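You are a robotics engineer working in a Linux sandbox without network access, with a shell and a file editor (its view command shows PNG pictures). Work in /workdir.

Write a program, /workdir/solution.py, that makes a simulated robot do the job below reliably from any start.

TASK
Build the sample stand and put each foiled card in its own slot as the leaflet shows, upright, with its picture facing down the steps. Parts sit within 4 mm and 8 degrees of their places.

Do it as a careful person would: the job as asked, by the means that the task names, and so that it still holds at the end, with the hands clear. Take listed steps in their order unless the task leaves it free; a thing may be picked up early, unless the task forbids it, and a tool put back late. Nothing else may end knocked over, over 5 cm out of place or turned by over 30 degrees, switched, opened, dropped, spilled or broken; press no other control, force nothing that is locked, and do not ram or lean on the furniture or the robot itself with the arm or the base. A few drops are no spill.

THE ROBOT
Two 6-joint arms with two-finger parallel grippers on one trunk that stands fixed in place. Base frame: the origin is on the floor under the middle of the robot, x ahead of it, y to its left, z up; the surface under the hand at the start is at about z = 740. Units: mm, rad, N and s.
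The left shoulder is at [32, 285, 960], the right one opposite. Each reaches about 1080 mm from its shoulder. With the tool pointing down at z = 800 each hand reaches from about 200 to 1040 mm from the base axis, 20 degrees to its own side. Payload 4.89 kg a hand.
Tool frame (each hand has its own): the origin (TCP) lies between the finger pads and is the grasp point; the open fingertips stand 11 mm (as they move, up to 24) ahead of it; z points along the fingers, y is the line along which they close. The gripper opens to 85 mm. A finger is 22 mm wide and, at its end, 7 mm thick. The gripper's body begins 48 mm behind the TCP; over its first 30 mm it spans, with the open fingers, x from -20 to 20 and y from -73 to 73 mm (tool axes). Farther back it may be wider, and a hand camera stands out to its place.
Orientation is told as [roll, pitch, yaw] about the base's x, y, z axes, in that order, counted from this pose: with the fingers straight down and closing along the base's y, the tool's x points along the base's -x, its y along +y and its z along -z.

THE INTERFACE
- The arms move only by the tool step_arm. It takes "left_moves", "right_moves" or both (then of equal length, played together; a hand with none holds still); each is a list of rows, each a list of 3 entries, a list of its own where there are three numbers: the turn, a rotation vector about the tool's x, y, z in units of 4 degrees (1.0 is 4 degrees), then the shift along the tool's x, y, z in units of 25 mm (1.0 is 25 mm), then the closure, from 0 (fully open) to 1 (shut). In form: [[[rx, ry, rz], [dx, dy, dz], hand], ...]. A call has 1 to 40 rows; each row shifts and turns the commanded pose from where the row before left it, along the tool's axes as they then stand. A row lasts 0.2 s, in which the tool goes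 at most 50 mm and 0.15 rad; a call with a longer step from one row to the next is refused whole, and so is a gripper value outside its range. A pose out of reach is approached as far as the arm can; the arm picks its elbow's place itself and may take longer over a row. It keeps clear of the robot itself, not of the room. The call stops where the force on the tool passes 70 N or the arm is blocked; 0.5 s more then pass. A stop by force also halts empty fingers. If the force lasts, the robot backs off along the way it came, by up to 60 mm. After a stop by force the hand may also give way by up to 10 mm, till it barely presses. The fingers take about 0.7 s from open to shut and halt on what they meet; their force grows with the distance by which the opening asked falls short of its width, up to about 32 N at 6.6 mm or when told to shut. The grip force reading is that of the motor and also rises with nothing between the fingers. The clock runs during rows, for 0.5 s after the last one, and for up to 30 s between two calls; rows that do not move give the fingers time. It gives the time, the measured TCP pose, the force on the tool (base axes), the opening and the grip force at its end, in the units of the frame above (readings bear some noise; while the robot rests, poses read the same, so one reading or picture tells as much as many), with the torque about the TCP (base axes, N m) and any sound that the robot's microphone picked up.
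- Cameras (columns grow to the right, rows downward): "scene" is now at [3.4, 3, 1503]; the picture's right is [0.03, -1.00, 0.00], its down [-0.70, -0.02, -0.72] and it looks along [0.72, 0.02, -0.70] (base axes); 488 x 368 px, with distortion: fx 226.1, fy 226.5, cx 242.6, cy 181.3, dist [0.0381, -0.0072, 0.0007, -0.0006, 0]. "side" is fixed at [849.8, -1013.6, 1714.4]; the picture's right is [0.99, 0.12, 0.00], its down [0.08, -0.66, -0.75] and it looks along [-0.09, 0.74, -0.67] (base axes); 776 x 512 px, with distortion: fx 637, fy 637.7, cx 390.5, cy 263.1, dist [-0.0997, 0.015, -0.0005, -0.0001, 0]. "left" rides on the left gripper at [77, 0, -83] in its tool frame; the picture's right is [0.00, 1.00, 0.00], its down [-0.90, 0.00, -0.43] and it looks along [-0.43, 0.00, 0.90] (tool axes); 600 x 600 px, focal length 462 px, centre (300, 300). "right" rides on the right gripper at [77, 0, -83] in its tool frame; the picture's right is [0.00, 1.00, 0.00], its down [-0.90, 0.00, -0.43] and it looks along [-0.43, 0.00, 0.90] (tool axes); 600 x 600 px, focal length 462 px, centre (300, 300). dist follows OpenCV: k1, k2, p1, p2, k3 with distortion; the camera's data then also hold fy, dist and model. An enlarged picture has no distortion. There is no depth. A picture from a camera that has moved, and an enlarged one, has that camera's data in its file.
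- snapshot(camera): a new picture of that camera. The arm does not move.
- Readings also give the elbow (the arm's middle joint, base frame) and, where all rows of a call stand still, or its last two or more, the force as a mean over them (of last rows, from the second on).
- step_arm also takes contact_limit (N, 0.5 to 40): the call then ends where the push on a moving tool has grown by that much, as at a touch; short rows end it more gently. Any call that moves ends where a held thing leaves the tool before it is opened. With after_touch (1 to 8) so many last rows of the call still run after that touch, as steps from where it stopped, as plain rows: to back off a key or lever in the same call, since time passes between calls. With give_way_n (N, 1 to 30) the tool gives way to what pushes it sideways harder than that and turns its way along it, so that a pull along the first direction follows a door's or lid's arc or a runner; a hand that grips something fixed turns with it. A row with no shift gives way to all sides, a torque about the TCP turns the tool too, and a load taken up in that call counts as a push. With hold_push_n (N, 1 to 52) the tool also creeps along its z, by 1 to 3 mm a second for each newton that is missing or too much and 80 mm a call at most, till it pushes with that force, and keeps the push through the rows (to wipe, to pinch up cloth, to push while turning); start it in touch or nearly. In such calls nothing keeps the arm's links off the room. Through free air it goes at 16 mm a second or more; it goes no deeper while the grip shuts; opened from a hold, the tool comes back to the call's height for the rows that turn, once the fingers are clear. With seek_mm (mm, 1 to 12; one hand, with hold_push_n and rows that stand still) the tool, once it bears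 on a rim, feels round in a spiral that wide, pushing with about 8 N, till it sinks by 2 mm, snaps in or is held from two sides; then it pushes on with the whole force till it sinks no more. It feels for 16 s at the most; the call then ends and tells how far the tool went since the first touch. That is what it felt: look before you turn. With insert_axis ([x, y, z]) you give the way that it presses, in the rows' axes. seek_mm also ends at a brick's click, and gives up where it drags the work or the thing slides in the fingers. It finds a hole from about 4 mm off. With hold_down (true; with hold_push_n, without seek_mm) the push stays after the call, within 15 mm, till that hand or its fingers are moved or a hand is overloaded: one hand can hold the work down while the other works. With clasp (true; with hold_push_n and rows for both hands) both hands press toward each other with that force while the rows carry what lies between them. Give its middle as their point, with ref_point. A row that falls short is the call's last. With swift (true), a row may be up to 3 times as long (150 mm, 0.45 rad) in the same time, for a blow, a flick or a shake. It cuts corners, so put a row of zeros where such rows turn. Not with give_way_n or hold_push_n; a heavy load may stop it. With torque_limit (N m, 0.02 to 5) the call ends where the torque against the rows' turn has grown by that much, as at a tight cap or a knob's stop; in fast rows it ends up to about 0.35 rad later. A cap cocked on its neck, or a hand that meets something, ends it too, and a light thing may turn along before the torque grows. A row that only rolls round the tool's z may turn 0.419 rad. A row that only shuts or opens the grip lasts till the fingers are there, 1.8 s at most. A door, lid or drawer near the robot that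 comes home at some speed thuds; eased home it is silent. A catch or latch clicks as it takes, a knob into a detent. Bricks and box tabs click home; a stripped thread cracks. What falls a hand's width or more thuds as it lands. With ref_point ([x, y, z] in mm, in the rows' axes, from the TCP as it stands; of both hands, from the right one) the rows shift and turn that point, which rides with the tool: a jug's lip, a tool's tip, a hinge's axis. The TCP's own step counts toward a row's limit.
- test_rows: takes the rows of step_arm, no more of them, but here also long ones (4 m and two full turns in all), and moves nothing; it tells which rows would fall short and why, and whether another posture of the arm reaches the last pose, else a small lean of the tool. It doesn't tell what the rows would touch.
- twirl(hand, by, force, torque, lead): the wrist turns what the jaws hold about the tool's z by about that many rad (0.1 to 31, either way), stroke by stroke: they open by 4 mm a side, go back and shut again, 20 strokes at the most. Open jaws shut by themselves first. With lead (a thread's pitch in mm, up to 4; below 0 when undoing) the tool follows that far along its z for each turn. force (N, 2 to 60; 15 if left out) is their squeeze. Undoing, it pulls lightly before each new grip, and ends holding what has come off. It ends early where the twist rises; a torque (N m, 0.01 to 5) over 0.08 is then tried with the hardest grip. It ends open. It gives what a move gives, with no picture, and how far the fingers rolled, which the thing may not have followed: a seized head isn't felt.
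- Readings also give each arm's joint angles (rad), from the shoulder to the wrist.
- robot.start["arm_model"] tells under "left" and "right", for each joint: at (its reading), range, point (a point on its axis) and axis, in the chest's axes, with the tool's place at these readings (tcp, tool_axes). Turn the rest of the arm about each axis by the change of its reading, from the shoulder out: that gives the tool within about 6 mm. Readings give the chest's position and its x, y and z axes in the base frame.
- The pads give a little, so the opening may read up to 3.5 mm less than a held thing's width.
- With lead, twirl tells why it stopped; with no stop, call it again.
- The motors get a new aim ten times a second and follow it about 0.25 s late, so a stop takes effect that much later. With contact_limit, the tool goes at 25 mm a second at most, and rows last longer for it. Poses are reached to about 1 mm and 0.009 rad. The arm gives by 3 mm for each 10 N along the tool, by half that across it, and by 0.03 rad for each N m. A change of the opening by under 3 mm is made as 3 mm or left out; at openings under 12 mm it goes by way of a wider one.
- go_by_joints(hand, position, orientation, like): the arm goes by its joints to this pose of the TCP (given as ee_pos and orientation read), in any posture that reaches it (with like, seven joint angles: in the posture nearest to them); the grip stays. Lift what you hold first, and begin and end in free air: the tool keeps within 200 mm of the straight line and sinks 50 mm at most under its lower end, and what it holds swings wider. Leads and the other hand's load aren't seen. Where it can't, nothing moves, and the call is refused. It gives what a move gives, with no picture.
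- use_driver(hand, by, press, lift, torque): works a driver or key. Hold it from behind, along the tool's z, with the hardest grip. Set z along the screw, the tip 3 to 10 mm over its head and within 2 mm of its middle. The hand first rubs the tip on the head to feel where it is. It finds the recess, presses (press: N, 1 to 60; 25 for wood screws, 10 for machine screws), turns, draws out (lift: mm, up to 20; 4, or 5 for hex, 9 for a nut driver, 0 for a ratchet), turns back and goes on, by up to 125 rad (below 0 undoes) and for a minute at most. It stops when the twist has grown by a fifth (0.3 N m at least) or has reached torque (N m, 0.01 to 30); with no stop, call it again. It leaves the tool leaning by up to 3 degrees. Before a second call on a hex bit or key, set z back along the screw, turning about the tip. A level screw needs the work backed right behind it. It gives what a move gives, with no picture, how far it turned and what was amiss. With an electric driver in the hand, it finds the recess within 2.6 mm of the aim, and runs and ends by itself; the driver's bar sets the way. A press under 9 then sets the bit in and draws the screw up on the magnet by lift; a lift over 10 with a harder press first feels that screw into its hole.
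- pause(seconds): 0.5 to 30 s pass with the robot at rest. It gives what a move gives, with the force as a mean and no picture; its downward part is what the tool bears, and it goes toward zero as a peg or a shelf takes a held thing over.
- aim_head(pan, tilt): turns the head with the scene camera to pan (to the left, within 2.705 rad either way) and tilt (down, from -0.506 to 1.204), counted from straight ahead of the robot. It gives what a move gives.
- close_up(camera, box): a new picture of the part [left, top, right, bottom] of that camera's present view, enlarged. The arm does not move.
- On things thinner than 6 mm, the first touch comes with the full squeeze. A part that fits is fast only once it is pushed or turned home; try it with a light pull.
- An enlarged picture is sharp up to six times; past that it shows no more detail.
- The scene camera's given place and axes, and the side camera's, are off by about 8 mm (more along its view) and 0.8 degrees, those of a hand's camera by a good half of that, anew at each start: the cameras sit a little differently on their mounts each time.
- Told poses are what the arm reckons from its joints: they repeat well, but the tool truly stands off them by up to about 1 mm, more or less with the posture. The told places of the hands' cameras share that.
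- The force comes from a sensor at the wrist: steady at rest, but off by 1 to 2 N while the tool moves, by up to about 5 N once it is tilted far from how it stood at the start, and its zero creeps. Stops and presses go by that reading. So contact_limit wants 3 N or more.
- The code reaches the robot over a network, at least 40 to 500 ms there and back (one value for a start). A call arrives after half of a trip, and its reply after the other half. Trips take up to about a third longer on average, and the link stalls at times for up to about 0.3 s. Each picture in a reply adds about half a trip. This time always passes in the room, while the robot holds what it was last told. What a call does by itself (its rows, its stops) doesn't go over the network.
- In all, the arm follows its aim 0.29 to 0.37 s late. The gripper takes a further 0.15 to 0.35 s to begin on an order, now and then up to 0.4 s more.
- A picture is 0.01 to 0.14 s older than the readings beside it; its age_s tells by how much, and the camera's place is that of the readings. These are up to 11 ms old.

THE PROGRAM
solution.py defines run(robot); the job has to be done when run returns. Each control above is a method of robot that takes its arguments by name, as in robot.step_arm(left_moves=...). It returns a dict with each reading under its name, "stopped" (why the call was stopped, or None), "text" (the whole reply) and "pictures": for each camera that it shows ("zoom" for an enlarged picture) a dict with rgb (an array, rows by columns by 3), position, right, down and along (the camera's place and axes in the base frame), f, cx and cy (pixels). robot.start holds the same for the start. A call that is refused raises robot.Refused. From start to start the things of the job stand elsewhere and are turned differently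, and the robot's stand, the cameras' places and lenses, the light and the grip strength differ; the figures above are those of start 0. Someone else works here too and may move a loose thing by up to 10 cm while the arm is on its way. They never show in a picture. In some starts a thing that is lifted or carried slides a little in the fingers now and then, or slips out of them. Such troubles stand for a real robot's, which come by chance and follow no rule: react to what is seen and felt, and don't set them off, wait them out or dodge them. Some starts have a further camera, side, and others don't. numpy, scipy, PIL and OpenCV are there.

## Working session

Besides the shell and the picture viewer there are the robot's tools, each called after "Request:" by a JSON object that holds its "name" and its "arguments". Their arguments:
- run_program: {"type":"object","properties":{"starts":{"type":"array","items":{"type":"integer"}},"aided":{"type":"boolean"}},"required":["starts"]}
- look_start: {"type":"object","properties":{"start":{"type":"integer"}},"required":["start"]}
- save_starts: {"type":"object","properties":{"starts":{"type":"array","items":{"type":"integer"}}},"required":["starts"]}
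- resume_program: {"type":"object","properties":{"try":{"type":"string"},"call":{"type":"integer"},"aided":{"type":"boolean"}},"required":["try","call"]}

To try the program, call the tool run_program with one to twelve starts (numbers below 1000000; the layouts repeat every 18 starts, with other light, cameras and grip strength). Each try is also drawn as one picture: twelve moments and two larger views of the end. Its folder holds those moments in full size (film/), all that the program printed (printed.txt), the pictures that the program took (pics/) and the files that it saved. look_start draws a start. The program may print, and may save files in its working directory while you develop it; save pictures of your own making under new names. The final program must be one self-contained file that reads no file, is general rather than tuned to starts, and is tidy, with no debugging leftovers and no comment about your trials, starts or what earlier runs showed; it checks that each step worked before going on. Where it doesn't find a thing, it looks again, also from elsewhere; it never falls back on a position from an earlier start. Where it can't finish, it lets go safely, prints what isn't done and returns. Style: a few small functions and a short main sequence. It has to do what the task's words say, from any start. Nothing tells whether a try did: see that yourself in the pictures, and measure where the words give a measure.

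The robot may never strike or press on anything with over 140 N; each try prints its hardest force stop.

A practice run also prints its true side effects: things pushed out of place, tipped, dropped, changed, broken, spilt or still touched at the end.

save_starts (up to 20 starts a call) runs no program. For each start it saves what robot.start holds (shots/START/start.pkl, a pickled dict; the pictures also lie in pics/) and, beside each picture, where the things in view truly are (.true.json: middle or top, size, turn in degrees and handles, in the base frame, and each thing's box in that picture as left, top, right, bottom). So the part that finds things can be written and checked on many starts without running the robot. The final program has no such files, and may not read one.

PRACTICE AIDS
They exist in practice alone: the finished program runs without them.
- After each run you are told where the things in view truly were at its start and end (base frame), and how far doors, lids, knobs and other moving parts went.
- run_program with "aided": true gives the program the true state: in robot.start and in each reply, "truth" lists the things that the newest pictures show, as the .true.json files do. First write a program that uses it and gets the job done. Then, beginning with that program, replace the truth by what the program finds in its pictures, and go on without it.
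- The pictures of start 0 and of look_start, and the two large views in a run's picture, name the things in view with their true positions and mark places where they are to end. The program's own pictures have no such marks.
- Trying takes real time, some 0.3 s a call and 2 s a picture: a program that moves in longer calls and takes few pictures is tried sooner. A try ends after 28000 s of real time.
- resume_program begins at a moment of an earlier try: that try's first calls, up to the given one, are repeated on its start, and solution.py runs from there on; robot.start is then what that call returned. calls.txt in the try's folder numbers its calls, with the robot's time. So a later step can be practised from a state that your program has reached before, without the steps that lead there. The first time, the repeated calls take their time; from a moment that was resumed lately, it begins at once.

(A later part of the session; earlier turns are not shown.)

```bash
cd /workdir && ls && cp core.py core_v9.py && wc -l core.py && sed -n 1,520p core.py
```

```text
brief.py
core.py
core_v1.py
core_v2.py
core_v3.py
core_v4.py
core_v5.py
core_v6_mid.py
core_v7.py
core_v8.py
devhook.py
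dl.py
drops
e1.py
e2.py
e3.py
e4.py
e5.py
e6.py
e7.py
e8.py
ed.py
exp_drop.py
exp_hand.py
exp_slide.py
exp_snap.py
exp_two.py
extract.py
faces
found
geo.py
geo2.py
geo3.py
hb.py
held
held_old
kin.py
lib0.py
mkdrops.py
mkfaces.py
mkstate.py
mont.py
o1.txt
o2.txt
offline1.py
pics
replay.py
resumehook.py
runs
shots
show.py
sol_008.py
solution.py
start0
states
summ.py
t1.py
t2.py
t3.py
t4.py
t5.py
t6.py
t7.py
tagain.py
tcal.py
tdbg.py
tdrop.py
tev.py
tface.py
tface2.py
th1.py
th2.py
th3.py
th4.py
th5.py
tins.py
tlist.py
tplan.py
tplan2.py
track.py
tshare.py
tslide.py
tslip.py
tstate.py
tstray.py
tsurv.py
tsurv2.py
ttone.py
tund.py
1457 core.py
"""Builds the stepped sample stand and fills it with the nine foiled cards.

Lengths are in mm, angles in degrees, poses are 4 x 4 matrices. A part's own frame has its origin in
the middle of its underside, x along its length, y across it (the way the fingers close) and z up.
"""
import functools
import itertools
from collections import Counter

import cv2
import numpy as np
from numpy.linalg import inv, norm
from scipy.ndimage import gaussian_filter, gaussian_filter1d, maximum_filter1d, median_filter
from scipy.optimize import linear_sum_assignment
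from scipy.spatial import cKDTree
from scipy.spatial.transform import Rotation

# The leaflet's arrangement: rows from the lowest step up, each from left to right as seen from the front.
LEAFLET = ((("cream", "flower"), ("blue", "star"), ("black", "wreath")),
           (("black", "star"), ("cream", "wreath"), ("blue", "flower")),
           (("blue", "wreath"), ("black", "flower"), ("cream", "star")))
TABLE_Z = 740.0
GROOVE, PEG, SLOT = 10.0, 11.0, 12.0     # how deep a cheek, a rail and a card go in
TOUCH = 3.5                              # the force (N) that counts as a touch
LIFT = 35.0                              # takes a part clear of its socket
STEPS = ((-44, 30), (0, 56), (44, 82))   # a cheek's pegs: place along it, height of the tread
PEG_SPAN, SLOT_PITCH = 105.0, 64.0
RACK_SLOTS = [(x, y) for y in (-222, -308) for x in (-100, -50, 0, 50, 100)]


class Trouble(Exception):
    """A step did not work out."""


# ---------------------------------------------------------------- geometry

def shift(x=0.0, y=0.0, z=0.0):
    pose = np.eye(4)
    pose[:3, 3] = x, y, z
    return pose


def turn(x=0.0, y=0.0, z=0.0):
    pose = np.eye(4)
    pose[:3, :3] = Rotation.from_rotvec([x, y, z], degrees=True).as_matrix()
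    return pose


def apply(pose, points):
    return np.asarray(points, float) @ pose[:3, :3].T + pose[:3, 3]


def spin_of(pose):
    return Rotation.from_matrix(pose[:3, :3]).as_rotvec(degrees=True)


def heading(direction):
    return np.degrees(np.arctan2(direction[1], direction[0]))


def frame(origin, y, z):
    """A pose from its origin, the direction of its y axis and roughly that of its z axis."""
    axes = np.array([np.cross(y, z), y, np.cross(np.cross(y, z), y)])
    pose = shift(*origin)
    pose[:3, :3] = axes.T / norm(axes, axis=1)
    return pose


def apart(a, b):
    """Distance and angle between two poses."""
    return norm(a[:3, 3] - b[:3, 3]), norm(spin_of(inv(a) @ b))


def solids(placed):
    """Centres, axes and half sizes of the boxes in a list of (pose, boxes)."""
    return (np.vstack([apply(pose, boxes.mean(1)) for pose, boxes in placed]),
            np.vstack([np.tile(pose[:3, :3].T, (len(boxes), 1, 1)) for pose, boxes in placed]),
            np.vstack([(boxes[:, 1] - boxes[:, 0]) / 2 for _, boxes in placed]))


def gap(first, second):
    """A lower bound of the distance between two sets of solids, by separating axes."""
    (centre_a, axes_a, half_a), (centre_b, axes_b, half_b) = first, second
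    a, b = np.broadcast_arrays(axes_a[:, None], axes_b[None])
    axes = np.concatenate([a, b, np.cross(a[:, :, :, None], b[:, :, None]).reshape(*a.shape[:2], 9, 3) + 1e-9], 2)
    axes /= norm(axes, axis=3, keepdims=True)
    spans = (abs(axes @ a.swapaxes(2, 3)) @ half_a[:, None, :, None]
             + abs(axes @ b.swapaxes(2, 3)) @ half_b[None, :, :, None])
    return (abs(axes @ (centre_b[None] - centre_a[:, None])[..., None]) - spans).max(2).min()


def entries(eye, rays, blockers):
    """For each solid and each ray from the eye, after how many of its lengths the ray enters; infinite if never."""
    result = []
    for centre, axes, half in zip(*blockers):
        origin, ray = axes @ (eye - centre), axes @ rays.T + 1e-9
        near, far = (0.05 - half - origin)[:, None] / ray, (half - 0.05 - origin)[:, None] / ray
        enter, leave = np.minimum(near, far).max(0), np.maximum(near, far).min(0)
        result.append(np.where((enter < leave) & (leave > 0), enter, np.inf))
    return np.array(result)


def hidden(points, eye, blockers):
    """Which of the points lie behind one of the solids, seen from the eye."""
    return entries(eye, points - eye, blockers).min(0) < 1


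# ---------------------------------------------------------------- models of the parts and the gripper

def box(x, y, length, width, bottom, top):
    return (x - length / 2, y - width / 2, bottom), (x + length / 2, y + width / 2, top)


def loop(corners):
    return list(zip(corners, corners[1:] + corners[:1]))


def rectangle(x, y, length, width, z):
    return loop([(x + i * length / 2, y + j * width / 2, z) for i, j in ((-1, -1), (1, -1), (1, 1), (-1, 1))])


def circle(x, radius, z):
    return loop([(x + radius * np.cos(a), radius * np.sin(a), z) for a in np.arange(10) * np.pi / 5])


def prism(profile, width):
    near, far = ([(x, y, z) for x, z in profile] for y in (-width / 2, width / 2))
    return loop(near) + loop(far) + list(zip(near, far))


def block(length, width, height):
    return prism([(-length / 2, 0), (length / 2, 0), (length / 2, height), (-length / 2, height)], width)


class Shape:
    """Boxes that fill a thing, and points along its edges with the edges' directions."""

    def __init__(self, name, boxes, edges, spacing=2.5):
        self.name, self.boxes = name, np.array(boxes, float)
        self.size = np.ptp(self.boxes.reshape(-1, 3), axis=0)
        self.middle = np.array([0, 0, self.size[2] / 2])
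        points, tangents = [], []
        for a, b in np.array(edges, float):
            count = max(2, round(norm(b - a) / spacing))
            points += [a + (b - a) * (i + 1) / (count + 1) for i in range(count)]
            tangents += [(b - a) / norm(b - a)] * count
        self.points, self.tangents = np.array(points), np.array(tangents)

    def filling(self, spacing=9):
        """A grid of points inside the shape, counted from its middle."""
        counts = np.maximum(np.rint(self.size / spacing), 1).astype(int)
        points = ((np.indices(counts).reshape(3, -1).T + 0.5) / counts - 0.5) * self.size
        inside = abs((points + self.middle)[:, None] - self.boxes.mean(1)) < np.ptp(self.boxes, axis=1) / 2
        return points[inside.all(2).any(1)]


BOARD = Shape("board", [box(0, 0, 320, 720, 0, 12), box(0, -265, 250, 160, 12, 24)],
              rectangle(0, 0, 320, 720, 12), 8)
PLINTH = Shape("plinth", [box(0, 0, 156, 250, 0, 18)],
               block(156, 250, 18) + [e for y in (-PEG_SPAN, PEG_SPAN) for e in rectangle(0, y, 133.5, 13.5, 18)], 4)
CHEEK = Shape("cheek", [box(x / 2 + 22, 0, 88 - x, 12, 0, z) for x, z in STEPS]
              + [box(x, 0, 7, 7, z, z + 11) for x, z in STEPS],
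              prism([(-66, 0), (66, 0), (66, 82), (22, 82), (22, 56), (-22, 56), (-22, 30), (-66, 30)], 12))
RAIL = Shape("rail", [box(0, 0, 234, 20, 0, 18)],
             block(234, 20, 18) + circle(-PEG_SPAN, 3.85, 18) + circle(PEG_SPAN, 3.85, 18)
             + [e for i in (-1, 0, 1) for e in rectangle(i * SLOT_PITCH, 0, 56.2, 3.3, 18)])
CARD = Shape("card", [box(0, 0, 55, 2, 0, 75)],
             block(55, 2, 75) + [((-20, 1, z), (20, 1, z)) for z in (18.6, 20.8)])   # with the foiled underline
OPEN_PADS = Shape("pads", [box(0, 0, 1, 1, -70, -69)],
                  [((11.5, s * y, -22), (11.5, s * y, 4)) for s in (-1, 1) for y in (44.15, 49.25)]
                  + [((-5.5, s * 42.6, 9.75), (6.5, s * 42.6, 9.75)) for s in (-1, 1)], 0.6)
TABLE = np.array([box(1000, 0, 1000, 2000, TABLE_Z - 50, TABLE_Z)])
DEPTH = {CHEEK: GROOVE, RAIL: PEG, CARD: SLOT}
SAG = {CHEEK: 12, RAIL: 0, CARD: 30}   # room for a carried part to slide down in the fingers
APPROACH = {CHEEK: 64, RAIL: 24, CARD: 62}   # how far the fingers back off to be clear of a part
SEEN = {CHEEK: 0.5, RAIL: 0.62, CARD: 0.38}   # the least share of its edges by which a part counts as seen
SEEN_HELD = {CHEEK: 0.35, RAIL: 0.6, CARD: 0.45}
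FLIPS = {CARD: [turn(), turn(z=180), turn(y=180), turn(x=180)], RAIL: [turn(x=a) for a in (0, 90, 180, 270)]}
PLACES = ([(CHEEK, side) for side in (-1, 1)] + [(RAIL, step) for step in range(3)]
          + [(CARD, step, slot) for step in range(3) for slot in range(3)])
DOWN = turn(y=180)
HAND_CAMERA = shift(77, 0, -83) @ turn(y=-25.5) @ turn(z=90)


def fingertip(opening):
    """How far the fingertips stand ahead of the TCP."""
    return np.sqrt(57.5 ** 2 - (opening / 2 - 5.6) ** 2) - 33.5


def gripper_boxes(opening):
    """The gripper in its tool frame: exact pads, and the rest with a margin."""
    tip, inner = fingertip(opening), opening / 2
    boxes = [box(0, 0, 84, 84, -260, -72), box(0, 0, 44, 138 + opening / 6, -100, -46),
             box(70, 0, 66, 34, -125, -76), box(-50, 0, 30, 40, -140, -90)]
    for side in (-1, 1):
        boxes += [box(0, side * (inner + 3.5), 22, 7, tip - 36, tip),
                  box(0, side * (inner + 10), 18, 8, tip - 36, tip - 10),
                  box(0, side * (inner + 11), 40, 20, tip - 50, tip - 35),
                  box(0, side * (inner + 21), 44, 36, -50, tip - 45)]
    return np.array(boxes)


def gripper(*openings):
    """The gripper at these openings as a load: a list of (pose in the tool frame, boxes)."""
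    return [(np.eye(4), gripper_boxes(opening)) for opening in set(openings)]


class Thing:
    """A part or a camera's mount. While a hand holds it, its pose counts in that hand's tool frame."""

    def __init__(self, shape, pose, holder=None, label=None):
        self.shape, self.pose, self.holder = shape, pose, holder
        self.pivot = np.eye(4)     # the frame in which it is likely to move
        self.label = label         # a card's colour and motif
        self.origin = pose         # where it was picked up
        self.grasped = None        # how it lay in the fingers then

    def moved(self, pose, change):
        return pose @ self.pivot @ change @ inv(self.pivot)

    def world(self, view=None):
        if self.holder is None:
            return self.pose
        return (view.tools[self.holder] if view else self.holder.pose) @ self.pose


# ---------------------------------------------------------------- pictures

class View:
    """A picture, the camera that took it, and how the hands stood."""

    def __init__(self, picture, base, mount, hands):
        self.rgb = picture["rgb"][..., :3].astype(np.float32)
        self.image = 16 * np.sqrt(self.rgb + 5)
        self.focal, self.centre = picture["f"], np.array([picture["cx"], picture["cy"]]) - 0.5
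        self.base, self.mount = base, mount
        self.outdated = None   # a thing that may have shifted since
        self.tools = {hand: hand.pose for hand in hands}
        self.grippers = [(hand.pose, gripper_boxes(hand.opening)) for hand in hands]

    @property
    def camera(self):
        return self.base @ self.mount.pose

    def project(self, points):
        local = apply(inv(self.camera), points)
        return local[..., :2] / np.maximum(local[..., 2:], 1) * self.focal + self.centre

    def contains(self, pixels, margin=3):
        return ((pixels > margin) & (pixels < np.array(self.rgb.shape[1::-1]) - 1 - margin)).all(-1)

    def rays(self):
        """The lines of sight through every third pixel of every third row, in the base frame."""
        rows, columns = np.mgrid[1:self.rgb.shape[0]:3, 1:self.rgb.shape[1]:3]
        flat = (np.dstack([columns, rows]) - self.centre) / self.focal
        return np.dstack([flat, np.ones(rows.shape)]) @ self.camera[:3, :3].T

    def blockers(self, things):
        """Whatever may hide an edge; the box round the camera itself does not."""
        own = [(pose, boxes[~((abs(apply(inv(pose), self.camera[:3, 3]) - boxes.mean(1))
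                               < np.ptp(boxes, axis=1) / 2 + 8).all(1))]) for pose, boxes in self.grippers]
        return solids([(t.world(self), t.shape.boxes) for t in things] + own)


def sample(image, pixels):
    pixels = np.clip(pixels, -9, 9999).astype(np.float32)
    return cv2.remap(image, pixels[..., 0], pixels[..., 1], cv2.INTER_LINEAR)


def edge_lines(view, thing, chosen=slice(None)):
    """Where a thing's edge points should be in a view: in space, in pixels, and the normals there."""
    pose, shape = thing.world(view), thing.shape
    points = apply(pose, shape.points[chosen])
    pixels = view.project(points)
    along = view.project(points + 0.1 * shape.tangents[chosen] @ pose[:3, :3].T) - pixels
    return points, pixels, along[:, ::-1] * (1, -1) / (norm(along, axis=1, keepdims=True) + 1e-9)


def clear_edges(view, things):
    """For each thing, its edge points that are in sight and not crowded by another edge; of a card, the outline counts."""
    points, pixels, normals = (np.vstack(part) for part in zip(*(edge_lines(view, t) for t in things)))
    owner = np.repeat(np.arange(len(things)), [len(t.shape.points) for t in things])
    pads, card, stale = np.array([(t.shape is OPEN_PADS, t.shape is CARD, t is view.outdated) for t in things])[owner].T
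    good = view.contains(pixels) & ~stale
    good[good] = pads[good] | ~hidden(points[good], view.camera[:3, 3], view.blockers(things))
    middles = view.project([apply(t.world(view), t.shape.boxes[0].mean(0)) for t in things])
    outward = abs(((pixels - middles[owner]) * normals).sum(1))
    pairs = np.flatnonzero(good)[cKDTree(pixels[good]).query_pairs(8, output_type="ndarray")]
    i, j = np.vstack([pairs, pairs[:, ::-1]]).T
    across = abs(((pixels[i] - pixels[j]) * normals[i]).sum(1))
    crowded = (abs((normals[i] * normals[j]).sum(1)) > 0.97) & (across > 0.9) & (across < 2.8)
    good[i[crowded & ~(card[i] & (owner[i] == owner[j]) & (outward[i] > outward[j]))]] = False
    return {thing: np.flatnonzero(good[owner == k]) for k, thing in enumerate(things)}


def rarity(normals):
    """Weights for edge points that give each direction of edge about the same say."""
    return 1 / (15 + (abs(normals @ normals.T) > 0.85).sum(1))


def best_slide(strength, offsets, normals, reach):
    """How far each edge moves under the shift in the picture that lays the most edges on strong ones."""
    answer = maximum_filter1d(strength / (strength + 8), 3 + 2 * int(reach / 8), axis=1)
    steps = np.linspace(-reach, reach, 2 * int(min(reach, 20)) + 3)
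    slides = np.array([s for s in itertools.product(steps, steps) if np.hypot(*s) <= reach])
    columns = np.rint((slides @ normals.T - offsets[0]) / (offsets[1] - offsets[0])).astype(int)
    scores = answer[np.arange(len(normals)), columns] @ rarity(normals) * (1 - 0.12 * norm(slides, axis=1) / reach)
    return normals @ slides[scores.argmax()]


def match_edges(view, thing, chosen, reach):
    """The picture's edges within reach (mm) of the model's: which points have one, where, its normal and strength."""
    points, pixels, normals = edge_lines(view, thing, chosen)
    reach = max(reach * view.focal / np.median(norm(points - view.camera[:3, 3], axis=1)), 1.0)
    offsets = np.arange(-np.ceil(reach) - 5, np.ceil(reach) + 5.1, 0.5)
    across = pixels[:, None] + normals[:, None] * offsets[:, None]
    profile = sum(sample(view.image, across + k * normals[:, None, ::-1] * (1, -1)) for k in (-1, 0, 1)) / 3
    strength = 2 * norm(gaussian_filter1d(profile, 1.3, axis=1, order=1), axis=2) * view.contains(across)
    expected = best_slide(strength, offsets, normals, reach) if reach > 2.5 else np.zeros(len(pixels))
    left, peak, right = strength[:, :-2], strength[:, 1:-1], strength[:, 2:]
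    gate = max(1.5, reach / 5)
    worth = peak * np.exp(-0.5 * ((offsets[1:-1] - expected[:, None]) / gate) ** 2)
    worth *= (peak >= left) & (peak > right) & (left * right > 0)
    pick = np.arange(len(pixels)), worth.argmax(1)
    bend = np.minimum(left[pick] - 2 * peak[pick] + right[pick], -1e-6)
    found = offsets[1:-1][pick[1]] + 0.25 * (left[pick] - right[pick]) / bend
    good = worth[pick] > 2.5
    return chosen[good], (pixels + normals * found[:, None])[good], normals[good], peak[pick][good], gate


def edge_terms(view, thing, match, loose):
    """The misses of matched edges in pixels, and how they change as each of the loose things moves."""
    chosen, found, normals = match[:3]
    to_camera = inv(view.camera) @ thing.world(view)
    local = apply(to_camera, thing.shape.points[chosen])
    flat = local[:, :2] / local[:, 2:]
    misses = ((flat * view.focal + view.centre - found) * normals).sum(1)
    slope = np.c_[normals, -(normals * flat).sum(1)] * view.focal / local[:, 2:]
    changes = np.zeros((len(chosen), len(loose), 6))
    for k, item in enumerate(loose):
        if item is thing:
            own, arms = slope @ (to_camera @ thing.pivot)[:3, :3], apply(inv(thing.pivot), thing.shape.points[chosen])
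            changes[:, k] = np.c_[own, np.radians(np.cross(arms, own))]
        elif item is view.mount:
            changes[:, k] = -np.c_[slope, np.radians(np.cross(local, slope))]
    return misses, changes.reshape(len(chosen), 6 * len(loose))


def fit(views, things, loose, anchors=(), reaches=(4, 1.5, 0)):
    """Moves the loose things and mounts until the models' edges lie on those in the views.

    loose gives each one's doubt along and about its own axes; anchors are matched but stay as they are.
    Returns for each matched thing the share of its visible edges that the views bear out.
    """
    stiffness = np.ravel(list(loose.values())) ** -2.0
    first, state = [item.pose for item in loose], np.zeros(len(stiffness))
    matched = [item for item in (*loose, *anchors) if item.shape]
    for reach in reaches:
        sight = {view: clear_edges(view, things) for view in views}
        matches = [(view, t, match_edges(view, t, sight[view][t], reach))
                   for view in views for t in matched if len(sight[view][t]) > 8]
        for slack in (4, 2, 1, 1, 1):
            normal, pull = np.diag(stiffness), stiffness * state
            for view, thing, match in matches:
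                misses, changes = edge_terms(view, thing, match, loose)
                weights = 0.5 / (1 + (misses / (slack * match[4] / 3)) ** 2)
                normal, pull = normal + changes.T * weights @ changes, pull + changes.T @ (weights * misses)
            state = state - np.linalg.solve(normal, pull)
            for item, pose, change in zip(loose, first, state.reshape(-1, 6)):
                item.pose = item.moved(pose, shift(*change[:3]) @ turn(*change[3:]))
    hits, totals = dict.fromkeys(matched, 0), dict.fromkeys(matched, 0)
    for view, thing, match in matches:
        chosen = sight[view][thing]
        weights = rarity(edge_lines(view, thing, chosen)[2])
        borne_out = (abs(edge_terms(view, thing, match, loose)[0]) < 1) * np.clip(match[3] / 6 - 0.5, 0, 1)
        hits[thing] += weights[np.isin(chosen, match[0])] @ borne_out
        totals[thing] += weights.sum()
    return {t: hits[t] / max(0.8, totals[t]) for t in matched}


def around(step):
    return [shift(x, y) for x in (0, -step, step) for y in (0, -step, step)]


def search(views, things, loose, changes, reaches=(8, 3, 1.5, 0)):
    """Fits once for each change to the first loose thing's starting pose; keeps the best fit and returns its share."""
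    thing, first, results = next(iter(loose)), [item.pose for item in loose], []
    for change in changes:
        thing.pose = thing.moved(first[0], change)
        share = fit(views, things, loose, reaches=reaches)[thing]
        results.append((share - 0.03 * bool(results), [item.pose for item in loose]))
        for item, pose in zip(loose, first):
            item.pose = pose
    share, poses = max(results, key=lambda result: result[0])
    for item, pose in zip(loose, poses):
        item.pose = pose
    return share


# ---------------------------------------------------------------- finding things

CHANCE = np.random.default_rng(0)
CELL = 2.0
GRID = np.stack(np.meshgrid(np.arange(480, 1160, CELL), np.arange(-560, 560, CELL), indexing="ij"), -1)


def warmth(rgb):
    return (rgb[..., 0] - rgb[..., 2]) / (rgb[..., 0] + rgb[..., 2] + 1)


def slab(mask, shape, z):
    """A slab of that shape, laid where the mask best fills its rim and leaves its surroundings free."""
    size, found = mask.shape[::-1], []
    for yaw in np.arange(-45, 45, 1.5):
        warp = cv2.getRotationMatrix2D((size[0] / 2, size[1] / 2), yaw, 1)
        turned = cv2.warpAffine(mask.astype(np.float32), warp, size, flags=cv2.WARP_INVERSE_MAP)
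        inner, edge, outer = (cv2.boxFilter(turned, -1, np.rint((shape.size[1::-1] + rim) / CELL).astype(int) | 1,
                                            normalize=False) for rim in (-40, 0, 40))
        _, score, _, at = cv2.minMaxLoc((2 * edge - inner - outer) * CELL ** 2 / (40 * shape.size[:2].sum()))
        found.append((score, yaw, (warp @ (*at, 1))[::-1] * CELL + GRID[0, 0]))
    score, yaw, place = max(found, key=lambda each: each[0])
    if score < 0.3:
        raise Trouble(f"the {shape.name} is not in sight")
    return Thing(shape, shift(*place, z) @ turn(z=yaw))


def find_board_and_plinth(view):
    """The board is the warm patch on the table, the plinth the grey one on the board."""
    rgb = sample(view.rgb, view.project(np.dstack([GRID, np.full(GRID.shape[:2], TABLE_Z + 20)])))
    rgb = cv2.GaussianBlur(rgb, (0, 0), 1.5)
    warm, green = warmth(rgb), rgb[..., 1]
    grey = np.median(warm[green > 60])
    wood = (warm > grey + 0.14) & (green > 50)
    pale = (warm < grey + 0.06) & (green > 0.55 * np.median(green[wood]))
    return [slab(wood, BOARD, TABLE_Z), slab(pale, PLINTH, TABLE_Z + 12)]


# Warmth, rosiness and brightness as tones() measures them, counted from those of the board.
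TONES = {"wood": (-0.1, 0.36, -0.35), "black": (-0.37, 0.28, -0.45), "blue": (-1.0, 0.44, -0.28), "cream": (-0.23, 0.08, 0)}


def tones(rgb):
    return np.log(rgb + 8.0) @ np.array([[1, 2, 0], [0, -4, 0.35], [-1, 2, 0]])


def evidence(view, things, colour):
    """A coarse picture of the known things' distance, and of whether a pixel has this colour (1) or theirs (-1)."""
    rays = view.rays()
    seen = tones(cv2.medianBlur(view.rgb.astype(np.uint8), 5)[1::3, 1::3]).reshape(-1, 3)
    depths = entries(view.camera[:3, 3], rays.reshape(-1, 3), view.blockers(things))
    front = np.where(np.isfinite(depths.min(0)), depths.argmin(0), -1)
    usual, sought = seen.copy(), np.median(seen[(front == 0) | (front == 1)], axis=0) + TONES[colour]
    for solid in np.unique(front):
        usual[front == solid] = np.median(seen[front == solid], axis=0)
    votes = np.clip((np.minimum(norm(seen - usual, axis=1), 0.4) - norm(seen - sought, axis=1)) / 0.15, -1, 1)
    votes *= np.clip(norm(usual - sought, axis=1) / 0.1 - 1.5, 0, 1) * np.where(front < 0, 0.25, 1)
    return np.c_[np.minimum(depths.min(0), 2000), votes].reshape(*rays.shape[:2], 2).astype(np.float32)


def votes_for(view, picture, points):
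    """The evidence at points that nothing known hides."""
    depth, votes = np.moveaxis(sample(picture, (view.project(points) - 1) / 3), -1, 0)
    return votes * ((points - view.camera[:3, 3]) @ view.camera[:3, 2] < depth + 5)


def coverage(pictures, shape, centres, spins):
    """For each of these poses of a shape, the evidence summed over its outlines in all views."""
    axes, total = spins.as_matrix(), 0
    points = centres[:, None] + shape.filling() @ axes.swapaxes(1, 2)
    for view, picture in pictures.items():
        sight = centres - view.camera[:3, 3]
        area = abs(sight[:, None] @ axes)[:, 0] @ (1 / shape.size) / norm(sight, axis=1)
        total += area * votes_for(view, picture, points).mean(1)
    return total


def proposals(views, things, shape, colour):
    """Distinct poses, best first, in which a shape covers its colour in the views; they are bred from random ones."""
    pictures, brood = {view: evidence(view, things, colour) for view in views}, 40
    places = apply(things[0].pose, CHANCE.uniform((-190, -390, 5), (190, 390, 180), (500, 400, 3)))
    votes = np.array([votes_for(view, picture, places) for view, picture in pictures.items()])
    support = np.minimum(votes, 2 * votes).sum(0)
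    places = places.reshape(-1, 3)[np.argsort(-support.ravel())]
    centres = places[np.sort(np.unique(places[:9000] // 25, axis=0, return_index=True)[1])[:120]]
    spins = Rotation.random(len(centres), CHANCE)
    for scale in (90, 45, *np.geomspace(25, 1.2, 26)):
        steps, turns = CHANCE.normal(0, 1, (2, len(centres), brood, 3)) * np.reshape((min(scale, 15), scale), (2, 1, 1, 1))
        turns[:, 1:7] += np.vstack([90 * np.eye(3), 180 * np.eye(3)])
        steps[:, 0] = turns[:, 0] = 0
        spins = spins[np.arange(len(centres)).repeat(brood)] * Rotation.from_rotvec(turns.reshape(-1, 3), degrees=True)
        centres = (centres[:, None] + steps).reshape(-1, 3)
        scores = coverage(pictures, shape, centres, spins)
        best = scores.reshape(-1, brood).argmax(1) + np.arange(0, len(scores), brood)
        best = best[np.argsort(-scores[best])][:max(25, int(0.9 * len(best)))]
        centres, spins = centres[best], spins[best]
    return [shift(*centre) @ turn(*spins[k].as_rotvec(degrees=True)) @ shift(*-shape.middle)
            for k, centre in enumerate(centres) if (norm(centres[:k] - centre, axis=1) > 7).all()]


def face(views, thing, things, points):
    """The colours at points on a thing's face, from the view that shows it best, and which of them it shows."""
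    points, faces = apply(thing.pose, points), []
    for view in views:
        pixels = view.project(points)
        seen = ~hidden(points.reshape(-1, 3), view.camera[:3, 3], view.blockers(things)).reshape(points.shape[:2])
        size = cv2.contourArea(pixels[[0, 0, -1, -1], [0, -1, -1, 0]].astype(np.float32))
        seen &= view.contains(pixels) & (size > 0.3 * seen.size)
        faces.append((seen.mean() ** 6 * size, sample(view.rgb, pixels) / np.percentile(view.rgb[..., 1], 70), seen))
    return max(faces, key=lambda each: each[0])[1:]


def agreement(values, pattern, seen):
    """Above 0 where what is seen of a face follows a pattern, below 0 where it does not."""
    if seen.mean() < 0.3 or np.ptp(pattern[seen] * 1) * np.ptp(values[seen]) == 0:
        return 0
    return (np.corrcoef(values[seen], pattern[seen])[0, 1] - 0.3) * seen.mean()


def likeness(views, card, things):
    """How well a card's face agrees with each colour, and with each motif over its underline."""
```

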